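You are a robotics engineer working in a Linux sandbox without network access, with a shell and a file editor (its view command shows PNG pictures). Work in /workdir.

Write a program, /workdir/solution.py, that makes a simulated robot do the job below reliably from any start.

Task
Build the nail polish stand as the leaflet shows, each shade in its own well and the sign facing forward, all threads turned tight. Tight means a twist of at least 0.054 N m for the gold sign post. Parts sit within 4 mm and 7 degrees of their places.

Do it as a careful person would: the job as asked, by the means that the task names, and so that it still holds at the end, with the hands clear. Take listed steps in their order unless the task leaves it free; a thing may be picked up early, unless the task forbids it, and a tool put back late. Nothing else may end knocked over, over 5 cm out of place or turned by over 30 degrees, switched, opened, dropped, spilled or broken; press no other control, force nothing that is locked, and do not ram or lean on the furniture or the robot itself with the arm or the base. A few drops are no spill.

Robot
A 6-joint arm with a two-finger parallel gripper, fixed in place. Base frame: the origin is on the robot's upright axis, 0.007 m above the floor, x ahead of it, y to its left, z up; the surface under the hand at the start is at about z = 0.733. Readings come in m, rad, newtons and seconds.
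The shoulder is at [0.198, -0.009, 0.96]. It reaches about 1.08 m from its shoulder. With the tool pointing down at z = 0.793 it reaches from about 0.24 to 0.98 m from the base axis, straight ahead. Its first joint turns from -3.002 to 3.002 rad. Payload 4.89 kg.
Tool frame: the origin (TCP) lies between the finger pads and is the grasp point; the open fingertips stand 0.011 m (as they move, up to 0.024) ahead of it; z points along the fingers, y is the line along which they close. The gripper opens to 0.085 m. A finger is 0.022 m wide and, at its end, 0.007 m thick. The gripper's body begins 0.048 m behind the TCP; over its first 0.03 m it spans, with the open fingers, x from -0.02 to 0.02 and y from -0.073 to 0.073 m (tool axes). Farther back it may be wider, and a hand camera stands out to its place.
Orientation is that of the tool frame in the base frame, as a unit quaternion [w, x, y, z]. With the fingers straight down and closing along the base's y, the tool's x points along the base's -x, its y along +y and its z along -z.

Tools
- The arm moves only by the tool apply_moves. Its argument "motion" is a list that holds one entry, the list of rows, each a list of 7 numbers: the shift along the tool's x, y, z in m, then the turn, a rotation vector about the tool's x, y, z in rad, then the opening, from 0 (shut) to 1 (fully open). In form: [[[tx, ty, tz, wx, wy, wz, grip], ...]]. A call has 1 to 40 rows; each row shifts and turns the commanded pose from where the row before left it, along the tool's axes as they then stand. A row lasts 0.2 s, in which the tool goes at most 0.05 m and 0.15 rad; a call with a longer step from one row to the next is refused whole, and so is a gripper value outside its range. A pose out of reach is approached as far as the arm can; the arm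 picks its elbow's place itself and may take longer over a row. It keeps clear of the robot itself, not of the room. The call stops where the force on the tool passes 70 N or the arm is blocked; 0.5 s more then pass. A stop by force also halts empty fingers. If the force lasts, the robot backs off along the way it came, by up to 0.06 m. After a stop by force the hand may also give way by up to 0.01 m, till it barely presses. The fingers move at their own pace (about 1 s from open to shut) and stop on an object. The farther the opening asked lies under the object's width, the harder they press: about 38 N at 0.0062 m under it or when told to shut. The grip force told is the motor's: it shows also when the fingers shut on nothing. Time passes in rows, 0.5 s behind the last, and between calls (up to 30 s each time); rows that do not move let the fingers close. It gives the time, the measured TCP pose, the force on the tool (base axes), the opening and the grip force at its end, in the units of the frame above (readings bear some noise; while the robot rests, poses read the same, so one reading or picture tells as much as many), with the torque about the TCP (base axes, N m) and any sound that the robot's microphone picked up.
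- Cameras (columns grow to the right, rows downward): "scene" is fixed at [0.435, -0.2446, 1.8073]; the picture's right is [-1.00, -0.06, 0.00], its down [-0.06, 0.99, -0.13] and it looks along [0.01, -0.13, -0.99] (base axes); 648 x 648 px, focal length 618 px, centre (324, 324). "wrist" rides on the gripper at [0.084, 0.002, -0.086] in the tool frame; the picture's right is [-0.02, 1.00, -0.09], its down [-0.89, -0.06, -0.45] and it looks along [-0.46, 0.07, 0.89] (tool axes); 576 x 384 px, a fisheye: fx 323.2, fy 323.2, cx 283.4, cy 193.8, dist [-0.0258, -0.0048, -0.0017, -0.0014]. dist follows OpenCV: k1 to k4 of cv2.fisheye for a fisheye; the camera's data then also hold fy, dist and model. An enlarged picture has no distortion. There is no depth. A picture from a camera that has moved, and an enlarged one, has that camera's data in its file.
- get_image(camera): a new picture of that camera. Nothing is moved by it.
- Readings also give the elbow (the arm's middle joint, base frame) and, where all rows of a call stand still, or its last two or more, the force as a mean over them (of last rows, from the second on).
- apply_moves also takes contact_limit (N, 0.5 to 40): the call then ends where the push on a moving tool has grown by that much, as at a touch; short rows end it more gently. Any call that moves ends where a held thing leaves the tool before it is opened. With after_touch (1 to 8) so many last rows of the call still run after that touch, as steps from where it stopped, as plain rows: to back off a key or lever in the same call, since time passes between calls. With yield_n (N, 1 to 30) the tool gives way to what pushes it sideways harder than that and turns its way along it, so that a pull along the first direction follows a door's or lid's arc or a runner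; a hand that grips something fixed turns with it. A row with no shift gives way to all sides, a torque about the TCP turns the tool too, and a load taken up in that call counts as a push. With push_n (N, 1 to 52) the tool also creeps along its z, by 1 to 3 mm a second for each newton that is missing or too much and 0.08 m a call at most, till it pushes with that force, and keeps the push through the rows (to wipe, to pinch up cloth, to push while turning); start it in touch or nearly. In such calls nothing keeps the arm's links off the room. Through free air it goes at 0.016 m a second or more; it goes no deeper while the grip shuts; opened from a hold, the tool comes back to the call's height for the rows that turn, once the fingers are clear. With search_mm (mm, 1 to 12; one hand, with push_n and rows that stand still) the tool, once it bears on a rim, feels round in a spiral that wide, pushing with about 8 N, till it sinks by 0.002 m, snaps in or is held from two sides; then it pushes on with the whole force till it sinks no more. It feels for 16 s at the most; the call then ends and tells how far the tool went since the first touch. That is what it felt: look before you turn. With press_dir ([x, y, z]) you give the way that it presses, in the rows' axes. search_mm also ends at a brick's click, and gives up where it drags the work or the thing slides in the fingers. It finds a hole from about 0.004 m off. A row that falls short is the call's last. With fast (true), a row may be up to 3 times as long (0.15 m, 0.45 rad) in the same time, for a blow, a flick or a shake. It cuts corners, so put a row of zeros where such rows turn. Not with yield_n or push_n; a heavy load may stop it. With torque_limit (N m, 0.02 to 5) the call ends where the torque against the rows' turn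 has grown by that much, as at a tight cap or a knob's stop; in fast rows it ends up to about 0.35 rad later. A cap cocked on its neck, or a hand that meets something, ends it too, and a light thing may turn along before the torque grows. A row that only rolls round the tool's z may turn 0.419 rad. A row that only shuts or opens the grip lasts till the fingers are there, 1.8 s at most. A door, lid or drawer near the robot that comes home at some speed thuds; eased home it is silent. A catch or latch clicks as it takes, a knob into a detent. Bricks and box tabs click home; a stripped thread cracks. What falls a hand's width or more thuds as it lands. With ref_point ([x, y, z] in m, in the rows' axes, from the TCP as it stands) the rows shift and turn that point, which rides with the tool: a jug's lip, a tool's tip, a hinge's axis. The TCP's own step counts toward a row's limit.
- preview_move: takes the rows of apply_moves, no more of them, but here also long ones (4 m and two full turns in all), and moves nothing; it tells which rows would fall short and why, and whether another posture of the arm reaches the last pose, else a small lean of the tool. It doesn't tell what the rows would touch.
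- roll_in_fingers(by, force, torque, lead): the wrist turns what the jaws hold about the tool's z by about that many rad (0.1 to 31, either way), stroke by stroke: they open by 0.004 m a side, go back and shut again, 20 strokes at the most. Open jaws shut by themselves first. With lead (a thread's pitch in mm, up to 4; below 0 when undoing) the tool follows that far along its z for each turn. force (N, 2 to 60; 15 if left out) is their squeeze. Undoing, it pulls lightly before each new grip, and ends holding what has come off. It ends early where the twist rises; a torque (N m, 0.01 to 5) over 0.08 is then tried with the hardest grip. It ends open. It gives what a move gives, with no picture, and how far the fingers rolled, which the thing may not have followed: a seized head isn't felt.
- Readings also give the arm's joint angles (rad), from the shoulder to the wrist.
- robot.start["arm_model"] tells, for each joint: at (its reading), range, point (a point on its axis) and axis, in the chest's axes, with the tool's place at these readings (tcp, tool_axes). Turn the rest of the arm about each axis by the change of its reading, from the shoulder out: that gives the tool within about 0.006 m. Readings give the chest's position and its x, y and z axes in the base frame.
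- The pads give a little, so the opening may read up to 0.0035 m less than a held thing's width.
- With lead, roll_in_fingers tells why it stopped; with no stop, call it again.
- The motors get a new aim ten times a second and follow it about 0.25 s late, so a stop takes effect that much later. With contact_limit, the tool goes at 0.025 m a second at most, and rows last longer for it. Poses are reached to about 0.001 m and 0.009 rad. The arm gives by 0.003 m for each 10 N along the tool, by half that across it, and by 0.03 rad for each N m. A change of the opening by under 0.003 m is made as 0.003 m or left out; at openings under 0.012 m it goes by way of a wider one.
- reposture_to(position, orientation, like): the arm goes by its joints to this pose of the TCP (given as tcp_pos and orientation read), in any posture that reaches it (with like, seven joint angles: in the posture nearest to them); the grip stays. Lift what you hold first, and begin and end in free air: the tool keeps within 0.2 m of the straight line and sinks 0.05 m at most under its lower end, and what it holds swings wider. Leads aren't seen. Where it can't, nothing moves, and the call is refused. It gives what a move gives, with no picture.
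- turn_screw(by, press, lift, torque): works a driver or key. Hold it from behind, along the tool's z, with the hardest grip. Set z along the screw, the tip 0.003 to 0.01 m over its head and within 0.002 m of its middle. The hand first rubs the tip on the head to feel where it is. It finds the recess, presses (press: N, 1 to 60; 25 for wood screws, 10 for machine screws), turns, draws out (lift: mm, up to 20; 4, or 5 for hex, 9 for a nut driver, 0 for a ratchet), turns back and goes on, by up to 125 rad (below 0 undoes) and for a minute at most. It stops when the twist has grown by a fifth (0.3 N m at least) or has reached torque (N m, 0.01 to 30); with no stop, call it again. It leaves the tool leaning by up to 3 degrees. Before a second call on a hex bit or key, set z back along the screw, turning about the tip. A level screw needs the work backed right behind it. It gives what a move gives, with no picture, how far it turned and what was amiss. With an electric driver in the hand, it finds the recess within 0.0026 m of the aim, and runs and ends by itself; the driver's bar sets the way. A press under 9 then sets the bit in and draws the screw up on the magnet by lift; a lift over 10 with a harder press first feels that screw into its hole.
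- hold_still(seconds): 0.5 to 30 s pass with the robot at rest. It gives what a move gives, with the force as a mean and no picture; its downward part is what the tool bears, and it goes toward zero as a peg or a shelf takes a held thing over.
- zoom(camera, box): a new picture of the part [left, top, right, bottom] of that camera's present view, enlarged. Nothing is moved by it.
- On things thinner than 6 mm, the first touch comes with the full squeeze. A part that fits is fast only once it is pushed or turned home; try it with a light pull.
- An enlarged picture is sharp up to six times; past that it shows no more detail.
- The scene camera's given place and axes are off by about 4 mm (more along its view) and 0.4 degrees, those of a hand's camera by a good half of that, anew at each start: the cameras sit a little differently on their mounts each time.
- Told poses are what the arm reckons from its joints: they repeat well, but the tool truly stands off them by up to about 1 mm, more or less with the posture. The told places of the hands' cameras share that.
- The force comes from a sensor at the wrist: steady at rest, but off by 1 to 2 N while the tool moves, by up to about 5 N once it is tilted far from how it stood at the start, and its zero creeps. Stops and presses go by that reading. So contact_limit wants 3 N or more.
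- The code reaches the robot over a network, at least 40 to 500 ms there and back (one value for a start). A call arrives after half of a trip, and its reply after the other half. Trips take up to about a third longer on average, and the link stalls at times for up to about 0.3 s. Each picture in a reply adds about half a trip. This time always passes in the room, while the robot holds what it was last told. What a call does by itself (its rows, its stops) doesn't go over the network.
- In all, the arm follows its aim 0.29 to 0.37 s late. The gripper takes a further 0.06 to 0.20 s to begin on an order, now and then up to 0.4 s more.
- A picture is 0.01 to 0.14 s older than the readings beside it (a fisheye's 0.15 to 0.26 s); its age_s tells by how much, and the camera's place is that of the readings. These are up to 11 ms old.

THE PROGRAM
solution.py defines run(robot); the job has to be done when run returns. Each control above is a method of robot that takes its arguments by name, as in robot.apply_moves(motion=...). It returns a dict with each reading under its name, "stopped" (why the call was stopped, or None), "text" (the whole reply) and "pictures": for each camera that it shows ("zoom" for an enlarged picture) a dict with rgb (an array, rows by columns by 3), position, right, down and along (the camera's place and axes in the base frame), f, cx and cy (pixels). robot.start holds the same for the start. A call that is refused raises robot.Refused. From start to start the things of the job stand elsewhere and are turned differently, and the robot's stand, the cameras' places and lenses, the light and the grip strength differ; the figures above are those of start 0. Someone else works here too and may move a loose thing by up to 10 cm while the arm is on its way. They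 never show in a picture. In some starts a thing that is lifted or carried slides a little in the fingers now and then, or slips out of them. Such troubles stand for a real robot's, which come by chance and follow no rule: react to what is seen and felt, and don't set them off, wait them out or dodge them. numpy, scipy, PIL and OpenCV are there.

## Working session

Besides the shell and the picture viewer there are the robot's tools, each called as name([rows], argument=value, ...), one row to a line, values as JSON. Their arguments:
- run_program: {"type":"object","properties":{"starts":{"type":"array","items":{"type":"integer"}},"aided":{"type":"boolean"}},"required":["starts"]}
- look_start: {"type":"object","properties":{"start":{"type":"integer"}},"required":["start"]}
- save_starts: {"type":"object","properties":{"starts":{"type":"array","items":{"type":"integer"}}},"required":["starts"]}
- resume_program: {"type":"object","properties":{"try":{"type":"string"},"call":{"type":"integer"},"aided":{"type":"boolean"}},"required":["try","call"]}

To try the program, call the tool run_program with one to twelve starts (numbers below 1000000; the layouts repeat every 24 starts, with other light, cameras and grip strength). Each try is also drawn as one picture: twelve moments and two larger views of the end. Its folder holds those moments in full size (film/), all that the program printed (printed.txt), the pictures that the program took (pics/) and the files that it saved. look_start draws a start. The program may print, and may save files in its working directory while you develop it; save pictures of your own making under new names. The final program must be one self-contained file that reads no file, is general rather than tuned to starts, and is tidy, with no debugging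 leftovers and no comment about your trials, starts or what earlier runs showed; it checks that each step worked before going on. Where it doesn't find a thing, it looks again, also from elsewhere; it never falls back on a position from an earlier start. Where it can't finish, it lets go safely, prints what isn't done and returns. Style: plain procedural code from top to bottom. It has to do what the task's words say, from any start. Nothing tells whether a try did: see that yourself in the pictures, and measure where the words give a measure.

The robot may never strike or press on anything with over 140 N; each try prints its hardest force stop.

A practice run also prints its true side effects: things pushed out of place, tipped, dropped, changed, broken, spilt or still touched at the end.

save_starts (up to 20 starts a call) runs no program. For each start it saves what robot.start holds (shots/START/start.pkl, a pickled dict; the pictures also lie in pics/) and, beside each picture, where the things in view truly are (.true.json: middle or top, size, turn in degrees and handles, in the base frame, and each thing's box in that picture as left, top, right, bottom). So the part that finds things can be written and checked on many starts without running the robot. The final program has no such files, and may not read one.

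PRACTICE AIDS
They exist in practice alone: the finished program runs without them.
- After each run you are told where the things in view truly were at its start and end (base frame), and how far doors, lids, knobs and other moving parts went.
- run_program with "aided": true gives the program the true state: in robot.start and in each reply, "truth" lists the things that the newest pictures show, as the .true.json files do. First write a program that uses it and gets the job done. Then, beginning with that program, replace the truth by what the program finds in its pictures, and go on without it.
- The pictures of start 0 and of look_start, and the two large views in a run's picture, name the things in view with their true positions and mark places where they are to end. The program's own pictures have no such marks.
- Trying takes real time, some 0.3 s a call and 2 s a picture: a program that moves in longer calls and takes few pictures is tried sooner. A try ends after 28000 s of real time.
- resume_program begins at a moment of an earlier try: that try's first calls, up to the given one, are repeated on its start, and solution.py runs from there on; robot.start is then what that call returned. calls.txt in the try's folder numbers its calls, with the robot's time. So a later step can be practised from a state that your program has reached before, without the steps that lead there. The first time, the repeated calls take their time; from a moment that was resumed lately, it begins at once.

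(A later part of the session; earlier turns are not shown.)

```bash
cd /workdir && cat src/45_fit.py src/50_find.py src/55_detect.py src/60_shades.py
```

```text
# ------------------------------------------------- fitting shapes to pictures

def facing_edges(part, eye):
    """Which samples of the part's outline and sharp creases face an eye, and which are outline."""
    edges = BENCH["edges"][part["kind"]]
    sight = unit(carry(inverse(part["pose"]), eye) - edges[:, 0])
    facing = np.einsum("nk,njk->nj", sight, edges[:, 2:])
    outline = (facing[:, 0] > 0) != (facing[:, 1] > 0)
    crease = (facing.min(axis=1) > 0.12) & ((edges[:, 2] * edges[:, 3]).sum(axis=1) < 0.1)
    chosen = np.flatnonzero((outline | crease) & (np.abs((sight * edges[:, 1]).sum(axis=1)) < 0.97))
    return chosen[~hidden(body_of(part), carry(part["pose"], edges[chosen, 0]), eye, -0.6 * MM)], outline


def visible_edges(part, view, others=None):
    """The part's edge samples that a view can show, with their pixels and directions."""
    edges, frame, eye = BENCH["edges"][part["kind"]], part["pose"], view["pose"][:3, 3]
    chosen, outline = facing_edges(part, eye)
    points = carry(frame, edges[chosen, 0])
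    pixels, seen = project(view, points)
    if others is not None:
        seen &= ~hidden(others, points + 2 * MM * unit(eye - points), eye, 0.5 * MM)
    seen &= ~hidden(view["hand"], points, eye, MM)
    edges, points, pixels = edges[chosen[seen]], points[seen], pixels[seen]
    along = unit(project(view, points + MM * edges[:, 1] @ frame[:3, :3].T)[0] - pixels)
    normal = along[:, ::-1] * [1, -1]
    outward = project(view, points + MM * (edges[:, 2] + edges[:, 3]) @ frame[:3, :3].T)[0] - pixels
    normal *= np.where((normal * outward).sum(axis=1) < 0, -1, 1)[:, None]
    return dict(view=view, local=edges[:, 0], pixels=pixels, along=along, normal=normal,
                outline=outline[chosen[seen]],
                metres=(points - eye) @ view["pose"][:3, 2] / view["f"])


def seek_edges(found, reach):
    """Add the three clearest picture edges across each sample, with their worth."""
    span = int(np.clip(reach / np.median(found["metres"]), 4, 70))
    ticks = np.arange(-span - 4, span + 5)
    spots = (found["pixels"][:, None, None] + found["normal"][:, None, None] * ticks[:, None, None]
             + found["along"][:, None, None] * np.array([-2.4, -1.2, 0, 1.2, 2.4])[:, None])
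    profile = sample(found["view"]["rgb"], spots).mean(axis=2)
    slope = np.linalg.norm(ndimage.gaussian_filter1d(profile, 0.8, axis=1, order=1), axis=-1)
    before, here, after = slope[:, 3:-5], slope[:, 4:-4], slope[:, 5:-3]
    contrast = here / (profile[:, 4:-4].mean(axis=-1) + 30)
    worth = np.where((here > before) & (here >= after), contrast ** 2 / (contrast ** 2 + 0.05 ** 2), 0)
    offset = ticks[4:-4] + 0.5 * (after - before) / np.maximum(2 * here - before - after, 1e-6)
    best = np.argsort(-worth * (1 - 0.3 * np.abs(ticks[4:-4]) / span), axis=1)[:, :3]
    found.update(offsets=np.take_along_axis(offset, best, 1), worth=np.take_along_axis(worth, best, 1))
    return found


def edge_errors(found, frame, spread, grow=1.0):
    """Per sample: its place, its distance from the likeliest edge, that one's gradient, a weight."""
    view, points = found["view"], carry(frame, found["local"] * grow)
    pixels = project(view, points)[0]
    moved = ((pixels - found["pixels"]) * found["normal"]).sum(axis=1)
    misses = (moved[:, None] - found["offsets"]) * found["metres"][:, None]
    spread = np.maximum(spread, 0.7 * found["metres"])[:, None]
    weights = found["worth"] / (1 + (misses / spread) ** 2) ** 2
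    pick = np.arange(len(points)), weights.argmax(axis=1)
    lean = ((pixels - view["centre"]) * found["normal"]).sum(axis=1) / view["f"]
    gradient = np.column_stack([found["normal"], -lean]) @ view["pose"][:3, :3].T
    return points, misses[pick], gradient, weights[pick]


def gather_edges(part, views, others, reach):
    middles = body_of(part)[0][:, :3, 3]
    found = [visible_edges(part, view, others) for view in views if project(view, middles)[1].any()]
    return [seek_edges(each, reach) for each in found if len(each["local"]) > 5]


def match(found, frame):
    """The share of samples that lie on a picture edge, in the directions where it is least."""
    faint = [dict(each, worth=each["worth"] / (0.09 + 0.91 * each["worth"])) for each in found]
    _, _, gradient, weights = joined([edge_errors(each, frame, 1.5 * MM) for each in faint])
    shares = eigvalsh(gradient.T * weights @ gradient, gradient.T @ gradient + 1e-6 * np.eye(3))
    return float(shares[:2].mean() * len(weights) / (len(weights) + 6))


def fit(part, views, freedom, reaches, others=None, about=None):
    """Move a part onto its edges in the views; returns how well they match, 0 to 1.

    freedom gives the likely error of its pose (three shifts, three turns) in the
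    frame about, which by default is level and at the part's origin."""
    about = pose(part["pose"][:3, 3]) if about is None else about
    first, change = inverse(about) @ part["pose"], np.zeros(6)
    stiffness = np.diag((MM / np.maximum(freedom, 1e-7)) ** 2)
    for reach in reaches:
        found = gather_edges(part, views, others, reach)
        if not found:
            return 0.0
        for spread in reach * np.array([0.8, 0.6, 0.45, 0.35, 0.3]):
            points, misses, gradient, weights = joined(
                [edge_errors(each, part["pose"], spread) for each in found])
            gradient = gradient @ about[:3, :3]
            arms = carry(inverse(about), points) - change[:3]
            slopes = np.hstack([gradient, np.cross(arms, gradient)])
            change -= np.linalg.solve(slopes.T * weights @ slopes + stiffness,
                                      slopes.T @ (weights * misses) + stiffness @ change)
            part["pose"] = about @ pose(change[:3], turn(change[3:])) @ first
    return match(found, part["pose"])


def settle(part, views, others, slack=0.008):
    """Fit a loose part, letting it lean only where the pictures clearly say so."""
    middle = pose(middle_of(part))
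    leaning = dict(part)
    part["match"] = fit(part, views, [0.01, 0.01, 0.002, 0, 0, 0.1], [slack, 0.004, 0.0025], others, middle)
    if part["match"] < 0.8:
        leaning["match"] = fit(leaning, views, [0.01] * 3 + [0.1] * 3,
                               [0.014, 0.01, 0.006, 0.004, 0.0025], others, middle)
        if leaning["match"] > part["match"] + 0.08:
            part.update(leaning)
    if part["kind"] in ROUND and abs(part["pose"][2, 2]) < 0.7:
        part["pose"] = part["pose"] @ level_pose([0, 0, 0], heading(part["pose"][2]) - np.pi / 2)
    return part["match"]


def fit_lens(parts, views, reaches):
    """Solve for the kit's size and the hand camera's true mounting along with the parts' places."""
    likely = [0.05] + [0.004] * 3 + [0.008] * 3 + [0.01, 0.01, 0.01, 0.1] * len(parts)
    stiffness = np.diag((MM / np.array(likely)) ** 2)
    for reach in reaches:
        found, grow = [gather_edges(part, views, bodies(parts, part), reach) for part in parts], 1.0
        for spread in reach * np.array([0.8, 0.6, 0.45, 0.35, 0.3]):
            known = np.r_[BENCH["scale"] * grow - 1, ARM["lens"][:3, 3],
                          turn_vector(ARM["lens"][:3, :3]), np.zeros(4 * len(parts))]
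            matrix, pull = stiffness.copy(), stiffness @ known
            for index, part in enumerate(parts):
                columns = np.r_[0:7, 7 + 4 * index:11 + 4 * index]
                for each in found[index]:
                    points, misses, gradient, weights = edge_errors(each, part["pose"], spread, grow)
                    arms, camera = points - part["pose"][:3, 3], each["view"]["pose"]
                    local = gradient @ camera[:3, :3]
                    slopes = np.column_stack([(arms * gradient).sum(axis=1), -local,
                                              -np.cross(carry(inverse(camera), points), local),
                                              gradient, np.cross(arms, gradient)[:, 2]])
                    matrix[np.ix_(columns, columns)] += slopes.T * weights @ slopes
                    pull[columns] += slopes.T @ (weights * misses)
            step = -np.linalg.solve(matrix, pull)
            grow *= 1 + step[0]
            ARM["lens"] = ARM["lens"] @ pose(step[1:4], turn(step[4:7]))
            for part, move in zip(parts, step[7:].reshape(-1, 4)):
                part["pose"] = pose(part["pose"][:3, 3] + move[:3], turn(UP * move[3]) @ part["pose"][:3, :3])
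            for view in views:
                view["pose"] = view["told"] @ ARM["lens"]
        build_shapes(BENCH["scale"] * grow)

# ---------------------------------------------------------- finding the bench

def beyond(kind, local):
    """How far points in a flat part's frame lie outside its rim."""
    solid = BENCH["solids"][kind][0]
    return (np.abs(local[..., :2] - solid[:2]) - solid[3:5]).max(axis=-1)


def table_height():
    return BENCH["mat"][2, 3] - size("plate_h") - size("mat_h")


def ground(points):
    """Height of the table, mat, plate or rail under points."""
    heights = np.full(len(points), table_height())
    for part in parts_of("mat", "plate", "rail"):
        over = beyond(part["kind"], carry(inverse(part["pose"]), points)) < 0
        solid = BENCH["solids"][part["kind"]][0]
        heights[over] = np.maximum(heights[over], part["pose"][2, 3] + solid[2] + solid[5])
    return heights


def find_mat(views, level):
    """Rough pose of the base plate, from the green mat round it."""
    cell, reach = 0.008, 70
    xs, ys = np.arange(-0.7, 1.5, cell), np.arange(-1.4, 1.4, cell)
    grid = np.stack([*np.meshgrid(xs, ys), np.full((len(ys), len(xs)), level)], axis=-1)
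    votes = np.zeros(grid.shape[:2], np.float32)
    for view in views:
        pixels, seen = project(view, grid)
        colour = sample(cv2.GaussianBlur(view["rgb"], (0, 0), 1.0), pixels) + 6
        green = np.log(colour[..., 1] / (0.75 * colour[..., 0] + 0.25 * colour[..., 2]))
        green[colour[..., 1] < 40] = 0
        split = np.percentile(green[seen], 98) - 0.12 if seen.any() else 0
        votes += seen * np.clip((green - split) / 0.06, -1, 1)
    ticks = np.arange(-reach, reach + 1) * cell
    around = np.stack(np.meshgrid(ticks, ticks), axis=-1)
    best = (-np.inf, None)
    for yaw in np.radians(np.arange(0, 360, 3)):
        local = around @ turn(UP * yaw)[:2, :2]
        off_mat, on_plate = beyond("mat", local), beyond("plate", local) < 0
        pattern = np.where(on_plate, -1.5, np.where(off_mat < 0, 1.0, -0.7 * (off_mat < 0.05)))
        pattern = (pattern / np.abs(pattern).sum()).astype(np.float32)
        _, score, _, (column, row) = cv2.minMaxLoc(cv2.matchTemplate(votes, pattern, cv2.TM_CCORR))
        if score > best[0]:
            best = (score, level_pose(grid[row + reach, column + reach], yaw))
    return best[1]



# ---------------------------------------------------------- finding the parts

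CELL, LAYER = 2 * MM, 4 * MM
SURE = 0.6


def resting(kind, axes):
    """The pose of a part, turned like this, that rests on level ground round the origin."""
    points = BENCH["edges"][kind][:, 0] @ axes.T
    middle = (points.min(axis=0) + points.max(axis=0)) / 2
    return pose([-middle[0], -middle[1], -points[:, 2].min()], axes)


def resting_poses(kind):
    """The ways in which a part can rest, upright first."""
    quarter = np.pi / 2
    lean = np.arctan2(size("socket_r") - size("sign_back"), size("sign_h") - size("socket_h"))
    turns = dict(bottle=[[quarter, 0, 0]], post=[[quarter, 0, 0]],
                 side=[[0, quarter, 0], [0, -quarter, 0]],
                 rail=[[quarter, 0, 0], [2 * quarter, 0, 0]],
                 sign=[[quarter, 0, 0], [-quarter, 0, 0], [-quarter - lean, 0, 0]])[kind]
    return [resting(kind, turn(vector)) for vector in [[0, 0, 0]] + turns]


def edge_votes(view, frame, known):
    """Per pixel, the xx, yy and xy terms of a form that is large along the edge seen there."""
    rgb = cv2.GaussianBlur(view["rgb"], (0, 0), 1.0)
    field = ((np.gradient(rgb, axis=1) + 1j * np.gradient(rgb, axis=0)) ** 2).sum(axis=-1)
    field = field / (np.abs(field) + (0.025 * (rgb.mean(axis=-1) + 30)) ** 2)
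    fresh = np.ones(field.shape, np.uint8)
    for part in known:
        edges = visible_edges(part, view)
        stroke = edges["along"] * 1.75 * MM / edges["metres"][:, None]
        strokes = np.stack([edges["pixels"] - stroke, edges["pixels"] + stroke], axis=1)
        cv2.polylines(fresh, list(np.rint(strokes).astype(np.int32)), False, 0, 7)
    field = ndimage.gaussian_filter(field * fresh, 1.3)[::2, ::2]
    rows, columns = 2 * np.indices(field.shape)
    ray = unit(np.dstack([columns - view["centre"][0], rows - view["centre"][1], 0 * rows + view["f"]]))
    angle = np.angle(field) / 2
    across = unit(np.cross(ray, np.dstack([-np.sin(angle), np.cos(angle), 0 * angle])))
    axes = view["pose"][:3, :3].T @ frame[:3, :3]
    along, across = np.cross(across, ray) @ axes, across @ axes
    terms = [np.abs(field) * (along[..., i] * along[..., j] - across[..., i] * across[..., j])
             for i, j in ((0, 0), (1, 1), (0, 1))]
    return np.dstack(terms + [np.ones(field.shape)]).astype(np.float32)


def edge_volume(views, low, high, known):
    """The views' mean edge votes in cells over a piece of the table (corners in the mat's frame)."""
    frame = BENCH["mat"] @ pose([*low, table_height() - BENCH["mat"][2, 3]])
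    columns, rows = np.ceil((np.array(high) - low) / CELL).astype(int)
    votes = [edge_votes(view, frame, known) for view in views]
    cells = np.zeros((round(0.21 / LAYER), rows, columns, 3), np.float32)
    for layer in range(len(cells)):
        total = np.zeros((rows, columns, 4), np.float32)
        for view, vote in zip(views, votes):
            seen = inverse(view["pose"]) @ frame @ pose(UP * layer * LAYER)
            lens = [[view["f"], 0, view["centre"][0]], [0, view["f"], view["centre"][1]], [0, 0, 2]]
            total += cv2.warpPerspective(vote, lens @ (seen[:3, [0, 1, 3]] * [CELL, CELL, 1]),
                                         (columns, rows), flags=cv2.INTER_LINEAR | cv2.WARP_INVERSE_MAP)
        cells[layer] = total[..., :3] / (total[..., 3:] + 1)
    return frame, cells


def pattern_of(kind, rest):
    """A random choice of the edge samples (point, tangent) that a resting part shows from above."""
    part, samples = dict(kind=kind, pose=rest), []
    for angle in np.arange(12) * np.pi / 6 + 0.1:
        eye = np.array([np.cos(angle), np.sin(angle), 1.5])
        samples.append(BENCH["edges"][kind][facing_edges(part, eye)[0], :2])
    samples = np.concatenate(samples)
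    rarity = 1 / (((samples[:, 1] @ samples[::7, 1].T) ** 2).mean(axis=1) + 0.05)
    samples = np.random.default_rng(0).choice(samples, 400, p=rarity / rarity.sum())
    return carry(rest, samples[:, 0]), samples[:, 1] @ rest[:3, :3].T


def likely_places(volume, kind, rest, count):
    """The poses at which a resting part's pattern gathers the most votes, with their scores."""
    frame, cells = volume
    points, tangents = pattern_of(kind, rest)
    spun = kind in ROUND and rest[2, 2] > 0.9
    stride, radius = (1 if spun else 2), np.linalg.norm(points[:, :2], axis=1).max()
    yaws = np.array([0.0]) if spun else np.arange(0, 2 * np.pi, 2 * CELL / radius)
    spots = np.indices(cells.shape[1:3])[::-1, ::stride, ::stride].reshape(2, -1).T
    floors = ground(frame[:3, 3] + CELL * spots @ frame[:3, :2].T) - frame[2, 3]
    strides = np.array([1, cells.shape[2], cells.shape[1] * cells.shape[2]])
    origins, flat = np.column_stack([spots, np.rint(floors / LAYER)]).astype(int) @ strides, cells.reshape(-1, 3)
    found = []
    for yaw in yaws:
        offsets = np.rint(points @ turn(UP * yaw).T / [CELL, CELL, LAYER]).astype(int) @ strides
        x, y, z = turn(UP * yaw) @ tangents.T
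        forms = (np.column_stack([x * x - z * z, y * y - z * z, 2 * x * y]) * (1 + z * z)[:, None]).astype(np.float32)
        kept, scores = np.arange(len(spots)), np.zeros(len(spots), np.float32)
        for index, (offset, form) in enumerate(zip(offsets, forms)):
            scores += flat.take(origins[kept] + offset, axis=0, mode="clip") @ form
            if index in ((100, 200) if spun else (20, 50, 100)):
                best = np.argpartition(-scores, len(kept) // 8)[:len(kept) // 8 + 1]
                kept, scores = kept[best], scores[best]
        found.append(np.column_stack([scores / len(forms), spots[kept] * CELL, floors[kept], 0 * kept + yaw]))
    found, places = np.concatenate(found), []
    while len(found) and len(places) < count:
        score, x, y, z, yaw = found[found[:, 0].argmax()]
        places.append((score, frame @ level_pose([x, y, z], yaw) @ rest))
        found = found[(np.hypot(found[:, 1] - x, found[:, 2] - y) > 0.015 + radius / 8)
                      | ((np.abs(wrap(found[:, 4] - yaw)) > 2) & (kind != "rail"))]
    return places


def clashes(part, parts):
    """Whether a part would share its room with any of these."""
    lattice = np.indices((5, 5, 5)).reshape(3, -1).T * 0.32 - 0.64
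    frames, halves, _ = body_of(part)
    inner = np.concatenate([carry(frame, lattice * half) for frame, half in zip(frames, halves)])
    return (distances(bodies(parts), inner) < 0).mean() > 0.1


def best_apart(candidates, known, count):
    """The best matching candidates that have room beside each other and the known parts."""
    chosen = []
    for part in sorted(candidates, key=lambda part: -part["match"]):
        if len(chosen) < count and part["match"] > 0.3 and not clashes(part, known + chosen):
            chosen.append(part)
    return chosen


def spot(kind, count, views, low, high, known):
    """The likeliest parts of a kind that the views show in a piece of the table, and two spares."""
    volume, candidates = edge_volume(views, low, high, known), []
    rests = resting_poses(kind)
    for rest in rests + [shifted(rest, UP * 0.01) for rest in rests]:
        for _, frame in likely_places(volume, kind, rest, (count if rest is rests[0] else 1) + 4):
            candidates.append(dict(kind=kind, name=kind, state="loose", pose=frame))
            settle(candidates[-1], views, bodies(known))
        chosen = best_apart(candidates, known, count + 2)
        if sum(part["match"] > SURE for part in chosen) >= count:
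            break
    return chosen


# -------------------------------------------------------------------- shades

SHADES = dict(white=(109, 112, 120), grey=(63, 66, 75), black=(28, 29, 32), brown=(52, 37, 31),
              red=(85, 28, 33), orange=(103, 57, 25), yellow=(106, 94, 28), pink=(113, 79, 95),
              green=(32, 69, 39), teal=(27, 79, 88), blue=(30, 41, 95), purple=(60, 35, 86))


def name_shades(colours):
    """The names of twelve colours, one of each shade, and their mean misfit."""
    def balanced(values):
        logs = np.log(np.array(values, float) + 8)
        logs -= logs.mean(axis=0)
        logs -= 0.4 * logs.mean(axis=1, keepdims=True)
        return logs / (logs.std() + 1e-6)

    misfit = np.linalg.norm(balanced(colours)[:, None] - balanced(list(SHADES.values())), axis=-1)
    rows, columns = linear_sum_assignment(misfit ** 2)
    return [list(SHADES)[column] for column in columns], misfit[rows, columns].mean()


def colour_of(bottle, views):
    """Median colour of the top of a bottle's cap in the views that show it."""
    points = carry(bottle["pose"], np.outer(size("top_h") - np.arange(1, 5) * MM, UP))
    samples = [np.zeros((0, 3))]
    for view in views:
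        pixels, seen = project(view, points)
        screens = joined([bodies(BENCH["parts"], bottle), view["hand"]])
        samples.append(sample(view["rgb"], pixels)[seen & ~hidden(screens, points, view["pose"][:3, 3], MM)])
    samples = np.concatenate(samples)
    return np.median(samples, axis=0) if len(samples) else np.zeros(3)


def well_place(row, column):
    """Where a well lies over the plate; rows count from the front, columns from the left."""
    return [(column - 1.5) * size("well_pitch"), size("slot_y") + (row - 1) * size("step_l")]


def read_key(view):
    """The shades in the leaflet's view from above, row by row from the front left.

    Returns their misfit, their names and the pixels of the panel's corners."""
    grey = cv2.GaussianBlur(view["rgb"].mean(axis=-1), (0, 0), 0.8)
    paper = cv2.dilate(cv2.medianBlur(grey, 5), np.ones((41, 41), np.uint8))
    plate = oblong(size("plate_x"), size("plate_y"))
    discs = np.array([well_place(row, column) for row in range(3) for column in range(4)])
    discs = discs[:, None] + (np.indices((9, 9)).reshape(2, -1).T - 4) * 2 * MM
    best = (np.inf, None, None)
    for contour in cv2.findContours((grey < 0.45 * paper).astype(np.uint8), cv2.RETR_LIST,
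                                    cv2.CHAIN_APPROX_SIMPLE)[0]:
        hull = cv2.convexHull(contour)
        corners = cv2.approxPolyDP(hull, 0.025 * cv2.arcLength(hull, True), True)[:, 0]
        if len(corners) != 4 or cv2.contourArea(hull) < 3000:
            continue
        rays = rays_through(view, corners) @ BENCH["mat"][:3, :3]
        flat = rays[:, :2] / -rays[:, 2:]
        corners = corners[np.argsort([heading(corner) for corner in flat - flat.mean(axis=0)])]
        warp = cv2.getPerspectiveTransform(plate.astype(np.float32), corners.astype(np.float32))
        names, misfit = name_shades(np.median(sample(view["rgb"], cv2.perspectiveTransform(discs, warp)), axis=1))
        if misfit < best[0]:
            best = (misfit, names, corners)
    return best
```

```bash
cd /workdir && cat src/65_travel.py src/70_survey.py src/75_grasp.py
```

```text
# ------------------------------------------------------- moving over the bench

def load_points(width=None):
    """Points on the hand and on what it holds, in the tool frame."""
    points = hand_points(round((ARM["width"] if width is None else width) / MM))
    if not ARM["held"]:
        return points
    return np.concatenate([points, outline_of(dict(ARM["held"], pose=ARM["hold"]))])


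def room(points, obstacles, enough=0.04):
    """The least distance from these points to the obstacles, counted up to enough."""
    frames, halves, _ = obstacles
    extents = np.einsum("nij,nj->ni", np.abs(frames[:, :3, :3]), halves) + enough
    low, high = frames[:, :3, 3] - extents, frames[:, :3, 3] + extents
    near = np.all((low < points.max(axis=0)) & (high > points.min(axis=0)), axis=1)
    if not near.any():
        return enough
    points = points[points[:, 2] < high[near, 2].max()]
    return min(enough, distances([column[near] for column in obstacles], points).min())


def arm_room(tool, obstacles):
    """How far the wrist and the forearm stay from the obstacles at a tool pose."""
    places = posture(tool)["places"]
    tubes = np.linspace([carry(tool, [0, 0, -0.2]), *places[:-1]], places, 14).reshape(-1, 3)
    return min(room(places[:3], obstacles, 0.1) - 0.068, room(tubes, obstacles, 0.08) - 0.047)


def skyline():
    """Height of the tallest loose part, wherever it may have been moved."""
    tops = [outline_of(part)[:, 2].max() for part in parts_being("loose") if part is not ARM["held"]]
    return max(tops + [BENCH["mat"][2, 3] + BENCH["unseen"]])


def above(tool, width=None):
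    """A pose raised until the hand and its load are over every loose part."""
    lowest = carry(tool, load_points(width))[:, 2].min()
    return drawn_in(shifted(tool, UP * max(0.03, skyline() + 0.02 - lowest)))


def fly(target):
    """Go to a pose by the lowest way that clears everything; returns whether it was reached."""
    start, points, obstacles = ARM["aim"], load_points(), bodies(BENCH["parts"], ARM["held"])
    lowest = [carry(frame, points)[:, 2].min() for frame in (start, target)]
    far = (length((target - start)[:2, 3]) > 0.03
           or length(turn_vector(start[:3, :3].T @ target[:3, :3])) > 0.3)
    for level in (skyline() + 0.02 if far else min(lowest)) + np.arange(0, 0.3, 0.015):
        raised = [drawn_in(shifted(frame, UP * max(0, level - low)))
                  for frame, low in zip((start, target), lowest)]
        path = sweep(*raised)
        if all(min(room(carry(frame, points), obstacles, 0.025), arm_room(frame, obstacles))
               > (0.024 if far else 0.008) for frame in path):
            break
    reply = send(line(start, raised[0]) + path + line(raised[1], target), 4)
    if reply["stopped"] or length((ARM["tool"] - target)[:3, 3]) > 0.01: log("  FLY", reply["stopped"], six(inverse(target) @ ARM["tool"]), ARM["tool"][:3, 3])  # dev
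    return not reply["stopped"] and length((ARM["tool"] - target)[:3, 3]) < 0.01


def look_at(target, yaw, pitch, distance):
    """Bring the camera to the nearest possible viewpoint; yaw counts from the mat's rear."""
    points, obstacles, floor = load_points(), bodies(BENCH["parts"], ARM["held"]), skyline() + 0.03
    yaw += heading(BENCH["mat"][:3, 1])
    changes = [(turned, tipped) for turned in np.arange(-3, 3.1, 0.25)
               for tipped in np.arange(-0.8, 0.8, 0.1) if -0.5 < pitch + tipped < 0.45]
    for turned, tipped in sorted(changes, key=lambda change: 0.5 * abs(change[0]) + abs(change[1])):
        for farther in (0, 0.05, 0.1):
            tool = viewpoint(target, yaw + turned, pitch + tipped, distance + farther)
            hand = carry(tool, points)
            if (reachable(tool) and hand[:, 2].min() > floor and room(hand, obstacles) > 0.03
                    and carry(inverse(BENCH["mat"]), hand)[:, 1].max() < 0.36):
                return fly(tool)
    return False


def overviews(stations):
    """Wide pictures of places on the table, given as x, y, yaw and pitch."""
    return [shoot_window(np.array([0, -0.17]), 0.5) for x, y, yaw, pitch in stations
            if look_at(carry(BENCH["mat"], [x, y, 0]), yaw, pitch, 0.42)]


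def stations_round(point):
    """Viewpoints from which one place is seen from all sides."""
    x, y, _ = carry(inverse(BENCH["mat"]), point)
    return [(x, y, yaw, pitch) for yaw, pitch in ((-2.2, 0), (-1.1, -0.2), (0, 0.2), (1.1, -0.2), (2.2, 0))]


def stations_all_over(turned):
    """Viewpoints from which the whole table is seen from several sides."""
    xs = (0.4, 0.2, 0.0, -0.2, -0.38)
    passes = ((-0.13, 0, 0.15), (0.1, 0, -0.2), (-0.08, -1.4, -0.1), (0.12, -1.9, 0), (0.12, 1.9, 0),
              (-0.08, 1.4, -0.1))
    return [(x, y, turned + yaw, pitch) for index, (y, yaw, pitch) in enumerate(passes)
            for x in (xs[::-1] if index % 2 else xs)]


def close_views(part):
    """Pictures of a part from several sides."""
    return [shoot(outline_of(part), 0.02) for yaw in (-1.6, 0, 1.6)
            if look_at(middle_of(part), yaw, -0.05, 0.27)]


# ---------------------------------------------------------------- taking stock

STOCK = dict(rail=3, post=2, side=2, bottle=12, sign=1)
TABLE = np.array([[-0.58, -0.33], [0.58, 0.3]])


def find_plate():
    """Find the base plate and calibrate the hand camera on it; returns the views of it."""
    build_shapes(0.965)
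    level = SURFACE + size("plate_h") + size("mat_h")
    home = shifted(ARM["aim"], UP * (level + 0.35 - ARM["aim"][2, 3]))
    ARM["grip"] = 1.0
    glide(home)
    rough = [make_view(ARM["robot"].start["pictures"]["scene"])]
    for angle in (0, 0.6, -0.3, 1.2):
        frame = find_mat(rough, level)
        plate = dict(kind="plate", name="base plate", state="built", pose=frame)
        BENCH.update(mat=frame, plate=plate, parts=[plate], unseen=0.2)
        views = [shoot(outline_of(plate), 0.03)
                 for yaw, pitch in ((0, 0.25), (0, -0.3), (1.4, -0.2), (2.3, 0.2), (-1.2, -0.2), (-2.3, 0.2))
                 if look_at(frame[:3, 3], yaw, pitch, 0.36)]
        turned = dict(plate, pose=frame @ level_pose([0, 0, 0], np.pi))
        for part in (plate, turned):
            part["match"] = fit(part, views, [0.05, 0.05, 0.02, 0, 0, 0.2], [0.03, 0.02, 0.012])
        fit_lens([plate], views, [0.012, 0.008, 0.004, 0.002])
        for part in (plate, turned):
            part["match"] = fit(part, views, [0.01, 0.01, 0.01, 0, 0, 0.05], [0.006, 0.003, 0.002])
        plate.update(max(plate, turned, key=lambda part: part["match"]))
        log("plate", plate["match"], plate["pose"][:3, 3], BENCH["scale"])  # dev
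        if plate["match"] > SURE:
            BENCH.update(mat=plate["pose"], parts=[plate, dict(kind="mat", state="fixed", pose=plate["pose"])])
            return views
        pivot = level_pose(ARM["root"], angle) @ pose(-ARM["root"])
        fly(pivot @ home if reachable(pivot @ home) else home)
        rough = [shoot_window(np.array([0, -0.1]), 1.0),
                 make_view(ARM["robot"].get_image(camera="scene")["pictures"]["scene"])]
        ARM["lens"] = np.eye(4)
        build_shapes(0.965)
    raise RuntimeError("the base plate was not found")


def place_leaflet(view, corners):
    """Work out from the corners of its view from above where the leaflet stands."""
    eye, rays = view["pose"][:3, 3], rays_through(view, corners)
    rays /= -rays[:, 2:]
    low = eye + rays[:2] * (eye[2] - table_height() - 0.015)
    high = eye + rays[2:] * length(low[1] - low[0]) / length(rays[2] - rays[3])
    slope = np.arcsin(unit(high.mean(axis=0) - low.mean(axis=0))[2])
    foot = level_pose(low.mean(axis=0), heading(low[1] - low[0] + high[0] - high[1]))
    BENCH["back"] = foot @ pose([0, -0.01, -0.015])
    BENCH["parts"].append(dict(kind="leaflet", state="fixed", pose=BENCH["back"] @ pose(axes=turn([slope, 0, 0]))))
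    log("leaflet", six(inverse(BENCH["mat"]) @ BENCH["back"]), np.degrees(slope))  # dev


def read_leaflet():
    """The shades as the leaflet orders them, row by row from the front left."""
    for x, y in ((0.05, 0.33), (0.2, 0.35), (-0.12, 0.35), (0.05, 0.45), (-0.3, 0.35), (0.35, 0.35)):
        for view in overviews([(x, y, 0, -0.3)]):
            misfit, _, corners = read_key(view)
            if misfit < 0.9:
                tangents = (corners - view["centre"]) / view["f"]
                view = shoot_window(tangents.mean(axis=0), 0.8 * np.ptp(tangents, axis=0).max())
                misfit, names, corners = read_key(view)
                if misfit < 0.5:
                    place_leaflet(view, corners)
                    log(misfit, names)  # dev
                    return names
    raise RuntimeError("the leaflet could not be read")


def gather(kind, count, views, corners):
    """Parts of a kind in a piece of the table; doubtful ones get a closer look."""
    chosen = spot(kind, count, views, *corners, BENCH["parts"])
    log("  spot", kind, count, [round(part["match"], 2) for part in chosen])  # dev
    for part in chosen:
        if part["match"] < SURE and sum(each["match"] > SURE for each in chosen) < count:
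            closer = close_views(part)
            views += closer
            settle(part, closer, bodies(BENCH["parts"]))
            log("  closer", round(part["match"], 2), loc(part))  # dev
    return [part for part in best_apart(chosen, BENCH["parts"], count) if part["match"] > 0.5]


def forget(part):
    BENCH["parts"] = [each for each in BENCH["parts"] if each is not part]


def review(views):
    """Refit the loose parts that the views show, and forget those that are gone."""
    for part in parts_being("loose"):
        shown = [view for view in views if project(view, outline_of(part))[1].mean() > 0.8]
        if len(shown) > 2 and settle(part, shown, bodies(BENCH["parts"], part)) < 0.45:
            log("  gone", part["name"], part["match"])  # dev
            forget(part)


def name_bottles(views):
    """Tell the bottles' shades: all against the palette at first, later by their known colours."""
    fresh = [bottle for bottle in parts_of("bottle") if bottle["name"] == "bottle"]
    colours = np.array([colour_of(bottle, views) for bottle in fresh]).reshape(-1, 3)
    if len(fresh) == len(SHADES):
        BENCH["colours"] = {shade + " bottle": colour for shade, colour in zip(name_shades(colours)[0], colours)}
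    names = sorted(set(BENCH["colours"]) - {bottle["name"] for bottle in parts_of("bottle")})
    known = np.array([BENCH["colours"][name] for name in names]).reshape(-1, 3)
    for row, column in zip(*linear_sum_assignment((np.log((colours[:, None] + 8) / (known + 8)) ** 2).sum(axis=-1))):
        fresh[row]["name"] = names[column]
        log("  named", names[column], colours[row], known[column])  # dev


def take_stock(views, corners):
    """Find every missing part: in this piece of the table at first, then all over it."""
    for turned in (0.6, -0.6, None):
        review(views)
        missing = []
        for kind, count in STOCK.items():
            count -= len(parts_of(kind))
            found = gather(kind, count, views, corners) if count else []
            BENCH["parts"] += found
            for part in found: log("  found", kind, round(part["match"], 2), loc(part), middle_of(part), part["pose"][2, :3].round(2))  # dev
            missing += [kind] * (count - len(found))
            if found and kind in ("rail", "sign") and not BENCH["colours"]:
                fit_lens(parts_being("built", "loose"), views, [0.005, 0.003, 0.002])
                BENCH["mat"] = parts_of("mat")[0]["pose"] = BENCH["plate"]["pose"]
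        if not missing:
            for part in parts_being("loose"):
                sunk = ground(middle_of(part)[None])[0] - outline_of(part)[:, 2].min()
                part["pose"] = shifted(part["pose"], UP * sunk * (abs(sunk) < 2.5 * MM))
            name_bottles(views)
            BENCH["unseen"] = 0.05
            return
        if turned:
            views, corners = views + overviews(stations_all_over(turned)), TABLE
    raise RuntimeError("not found: " + ", ".join(missing))


def find_again(part):
    """Take stock anew round a part that is not where it was thought to be."""
    log("FIND AGAIN", part["name"], loc(part))  # dev
    forget(part)
    BENCH["unseen"] = 0.2
    stations = stations_round(middle_of(part))
    views = overviews(stations)
    fall = outline_of(part)[:, 2].min() - table_height()
    below = [dict(part, pose=shifted(part["pose"], -UP * drop)) for drop in np.arange(0, max(fall, 0) + 0.005, 0.01)]
    for guess in below:
        settle(guess, views, bodies(BENCH["parts"]))
    log("  below", [round(guess["match"], 2) for guess in below])  # dev
    best = max(below, key=lambda guess: guess["match"])
    if best["match"] > 0.7:
        BENCH["parts"].append(best)
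    take_stock(views, np.array(stations[0][:2]) + [[-0.25], [0.25]])


def move_stand(frame):
    """Carry the base plate and all that is built on it to a new pose."""
    change = frame @ inverse(BENCH["plate"]["pose"])
    for part in parts_being("built"):
        part["pose"] = change @ part["pose"]


def fit_stand(views, reaches=(0.012, 0.006, 0.003, 0.002), shifts=((0, 0, 0),)):
    """Refit all that is built so far as one shape; returns whether it was found."""
    edges, solids = [], []
    for part in parts_being("built"):
        local = inverse(BENCH["plate"]["pose"]) @ part["pose"]
        edges.append(BENCH["edges"][part["kind"]] @ local[:3, :3].T)
        edges[-1][:, 0] += local[:3, 3]
        solids.append(BENCH["solids"][part["kind"]].copy())
        solids[-1][:, :3] = carry(local, solids[-1][:, :3])
    BENCH["edges"]["stand"], BENCH["solids"]["stand"] = np.concatenate(edges), np.concatenate(solids)
    stands = [dict(kind="stand", pose=shifted(BENCH["plate"]["pose"], shift)) for shift in shifts]
    for stand in stands:
        stand["match"] = fit(stand, views, [0.03, 0.03, 0.0003, 0, 0, 0.2], reaches,
                             bodies(parts_being("loose", "fixed")))
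    stand = max(stands, key=lambda each: each["match"])
    log("  stand", views[0]["n"], round(stand["match"], 2), six(inverse(BENCH["plate"]["pose"]) @ stand["pose"]))  # dev
    if stand["match"] > 0.55:
        move_stand(stand["pose"])
    return stand["match"] > 0.55


def find_stand():
    """Look for the stand from all sides, also where it may have been moved to."""
    BENCH["unseen"] = 0.2
    views = overviews(stations_round(BENCH["plate"]["pose"][:3, 3]))
    BENCH["unseen"] = 0.05
    ticks = np.linspace(-0.09, 0.09, 5)
    if not (fit_stand(views) or fit_stand(views, (0.03, 0.03, 0.02, 0.012, 0.006, 0.003),
                                          [(x, y, 0) for x in ticks for y in ticks])):
        raise RuntimeError("the stand was not found again")


# ------------------------------------------------------------ choosing a grasp

def grips(kind, upright):
    """Where a part can be held: point, closing directions, width, depth of the fingertips, cost."""
    k, quarter = KIT, np.pi / 2
    along_x, along_y, around = [quarter, -quarter], [0, np.pi], np.arange(24) * np.pi / 12
    face, board = (k["sign_front"] + k["sign_back"]) / 2, k["sign_back"] - k["sign_front"]
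    if upright:
        return dict(
            post=[((0, 0, k["post_h"] - 22), around, 2 * k["post_r"], 8, 0)],
            bottle=[((0, 0, k["neck_h"] + 12), around, 2 * k["cap_r"], 8, 0)],
            side=[((0, y, z), [yaw], 2 * k["side_w"], 8, cost + 0.3 * (yaw < 0))
                  for y, z, cost in ((8, 46, 0), (2, 58, 0.4), (40, 80, 0.6)) for yaw in along_x],
            rail=[((x, 0, 11), along_y, 2 * k["rail_y"], 8, abs(x) / 50) for x in (0, -22, 22, -44, 44)],
            sign=[((x, face, k["sign_h"] - 24), along_y, board, 8, abs(x) / 50) for x in (0, -25, 25)])[kind]
    return dict(
        post=[((0, 0, z), along_x, 2 * k["post_r"], 5.2, abs(z - 115) / 60) for z in (115, 140, 90)],
        bottle=[((0, 0, k["neck_h"] + 17), along_x, 2 * k["cap_r"], 9, 0),
                ((0, 0, k["body_h"] - 8), along_x, 2 * k["body_r"], 9, 0.3),
                ((0, 0, k["body_h"] / 2), along_x, 2 * k["body_r"], 9, 0.4)],
        side=[((0, row * k["step_l"], k["first_h"] + (row + 1) * k["step_h"] + 9), along_y, 2 * k["tab_l"], 1.7,
               0.3 * abs(row)) for row in (0, 1)],
        rail=[],
        sign=[((x, 0, k["socket_h"] - 6), along_x, 2 * k["socket_r"], 5.5, 0)
              for x in (-k["stud_x"], k["stud_x"])])[kind]


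def grasps_on(part):
    """Every grasp of a part as it rests, with its pose in the tool frame before and after closing.

    A standing sign that is far off can be taken askew: it tips into line as the jaws shut."""
    upward, metres = part["pose"][2, :3], BENCH["scale"] * MM
    up = np.sign(upward) * (np.abs(upward) == np.abs(upward).max())
    tips = np.arange(-5, 6) * 0.15 if part["kind"] == "sign" and up[2] > 0 else [0.0]
    found = []
    for point, yaws, width, depth, cost in grips(part["kind"], up[2] > 0):
        point, width = np.array(point) * metres, width * metres
        closings = [hand_axes(yaw)[:, 1] for yaw in yaws if abs(hand_axes(yaw)[:, 1] @ up) < 0.01]
        for closing, pitch, tip in product(closings, np.arange(-7, 8) * 0.15, tips):
            axes = np.column_stack([np.cross(up, closing), closing, -up]) @ turn([0, pitch, 0])
            corner, nose = [axes @ [-11 * MM * share, 0, fingertip(width)]
                            for share in (np.sign(pitch), np.clip(pitch / 0.6, -1, 1))]
            hold = inverse(pose(point - nose - up * (depth * metres + up @ (corner - nose)), axes))
            pivot = point + 8 * MM * up
            found.append(dict(hold=hold, take=hold @ pose(pivot, turn([tip, 0, 0])) @ pose(-pivot),
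                              width=width, across=width + 0.04 * abs(tip),
                              cost=cost + abs(pitch) + 2 * abs(tip) + 0.5 * (tip != 0)))
    return found


def awkwardness(part, frame, hold, width):
    """How tight it is to bring the open hand down round a part at this pose; infinite if too tight."""
    tool = frame @ inverse(hold)
    if tool[2, 2] > -0.45 or not (reachable(tool) and reachable(shifted(tool, UP * 0.07))):
        return np.inf
    hand = carry(tool, hand_points(round(width / MM)))
    floors = parts_of("mat", "plate")
    if room(hand, bodies([dict(part, pose=frame)] + floors), 0.004) < 0.7 * MM:
        return np.inf
    joints = posture(tool)
    others = bodies(parts_of("leaflet", *STOCK), part)
    gap = min(min(room(hand + UP * rise, others, 0.015) for rise in (0, 0.015, 0.04)),
              room(hand, bodies(parts_of("leaflet"))) - 0.015,
              arm_room(tool, joined([others, bodies(floors)])) - 0.005)
    if gap < 1.5 * MM:
        return np.inf
    # Other people's things stand at the back of the table, in line with the leaflet.
    rear = carry(inverse(BENCH["back"]), hand)
    trespass = max(0, np.minimum(rear[:, 1], 0.09 - rear[:, 2]).max())
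    return (1.5 * MM / gap - 0.1 + 0.01 * joints["roll"] ** 2 + 0.3 * (abs(joints["roll"]) > 2.85)
            + 8 * max(0, joints["stretch"] - 0.96) + 0.3 * joints["skew"] + 40 * trespass)


def plan_move(part, seats, lean, doubt):
    """The easiest grasp that takes a part to one of these poses, the tool leaning no more than lean there.

    doubt stirs the grasps' order, so that one that has failed is not tried for ever."""
    best, known = dict(total=np.inf), {}
    chance = np.random.default_rng(doubt)
    grasps = [dict(grasp, cost=grasp["cost"] + 0.1 * doubt * chance.random()) for grasp in grasps_on(part)]
    for grasp in sorted(grasps, key=lambda grasp: grasp["cost"]):
        if grasp["cost"] >= best["total"]:
            break
        ends = [seat for seat in seats if seat[2, :3] @ grasp["hold"][2, :3] < -np.cos(lean)]
        if not ends:
            continue
        cost, width = min((awkwardness(part, part["pose"], grasp["take"], grasp["across"] + spare) + worry,
                           grasp["across"] + spare) for spare, worry in ((0.016, 0), (0.009, 0.1), (0.005, 0.4)))
        for seat in ends if grasp["cost"] + cost < best["total"] else []:
            key = tuple((seat @ inverse(grasp["hold"])).round(4).ravel())
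            if key not in known:
                known[key] = awkwardness(part, seat, grasp["hold"], grasp["width"] + 0.007)
            if grasp["cost"] + cost + known[key] < best["total"]:
                best = dict(grasp, total=grasp["cost"] + cost + known[key], open=width, part=part, seat=seat)
    return best


def alike(kind, frame):
    """The poses in which a part looks the same as in this one."""
    count = 24 if kind in ROUND else 2 if kind == "rail" else 1
    return [frame @ level_pose([0, 0, 0], 2 * np.pi * step / count) for step in range(count)]


def free_places(part, axes, yaws):
    """For each yaw, the roomiest poses on the mat or plate for a part that rests with these axes."""
    rest, obstacles, places = resting(part["kind"], axes), bodies(BENCH["parts"], part), []
    spots = carry(BENCH["mat"], [(x, y, 0) for x in np.arange(-0.33, 0.34, 0.03)
                                 for y in np.arange(-0.13, 0.1, 0.03)])
    spots[:, 2] = ground(spots)
    for yaw in yaws:
        points, ranked = outline_of(dict(part, pose=level_pose([0, 0, 0], yaw) @ rest))[::3], []
        for spot in spots[spots[:, 2] < BENCH["mat"][2, 3] + MM]:
            taller = [column[obstacles[0][:, 2, 3] > spot[2]] for column in obstacles]
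            gap = room(spot + points, taller, 0.07)
            if gap > 0.012 and np.ptp(ground(spot + points + 0.01 * unit(points * [1, 1, 0]))) < MM:
                joints = posture(pose(spot, hand_axes(0)))
                strain = 0.1 * abs(joints["radius"] - 0.55) + 0.1 * max(0, -1.5 - joints["waist"])
                ranked.append((gap - strain, tuple(spot)))
        chosen = []
        for _, spot in sorted(ranked, reverse=True):
            if len(chosen) < 4 and all(length(np.subtract(spot, other)) > 0.1 for other in chosen):
                chosen.append(spot)
        places += [level_pose(spot, yaw) @ rest for spot in chosen]
    return places


def plan_upright(part, seat, doubt):
    """How to take a part straight to its seat, or else to stand it up in a free place."""
    kind = part["kind"]
    stands = kind not in ("post", "side")
    plan = dict(plan_move(part, alike(kind, seat), 0.5 if stands else 1.05, doubt), final=True)
    if plan["total"] == np.inf and stands:
        places = free_places(part, np.eye(3), [0] if kind in ROUND else np.arange(12) * np.pi / 6)
        plan = plan_move(part, [each for place in places for each in alike(kind, place)], 0.9, doubt)
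        plan = dict(plan, total=plan["total"] + 3, final=False)
    return plan


def next_move(part, seat, doubt):
    """How to take a part toward its seat; one that lies badly is first laid down elsewhere."""
    plan, lying = plan_upright(part, seat, doubt), part["pose"]
    if plan["total"] < np.inf:
        return plan
    rest = max(resting_poses(part["kind"]), key=lambda rest: rest[2, :3] @ lying[2, :3])
    toward = heading(ARM["root"] - BENCH["mat"][:3, 3]) - heading(rest[:3, 2])
    for aside in sorted(np.arange(-6, 7) * 0.45, key=abs):
        for place in free_places(part, rest[:3, :3], [toward + aside]):
            shift = plan_move(part, [place], 1.05, doubt)
            if shift["total"] < np.inf:
                part["pose"] = place
                onward = plan_upright(part, seat, 0)
                part["pose"] = lying
                if onward["total"] < np.inf:
                    return dict(shift, total=shift["total"] + 6, final=False)
    return plan
```

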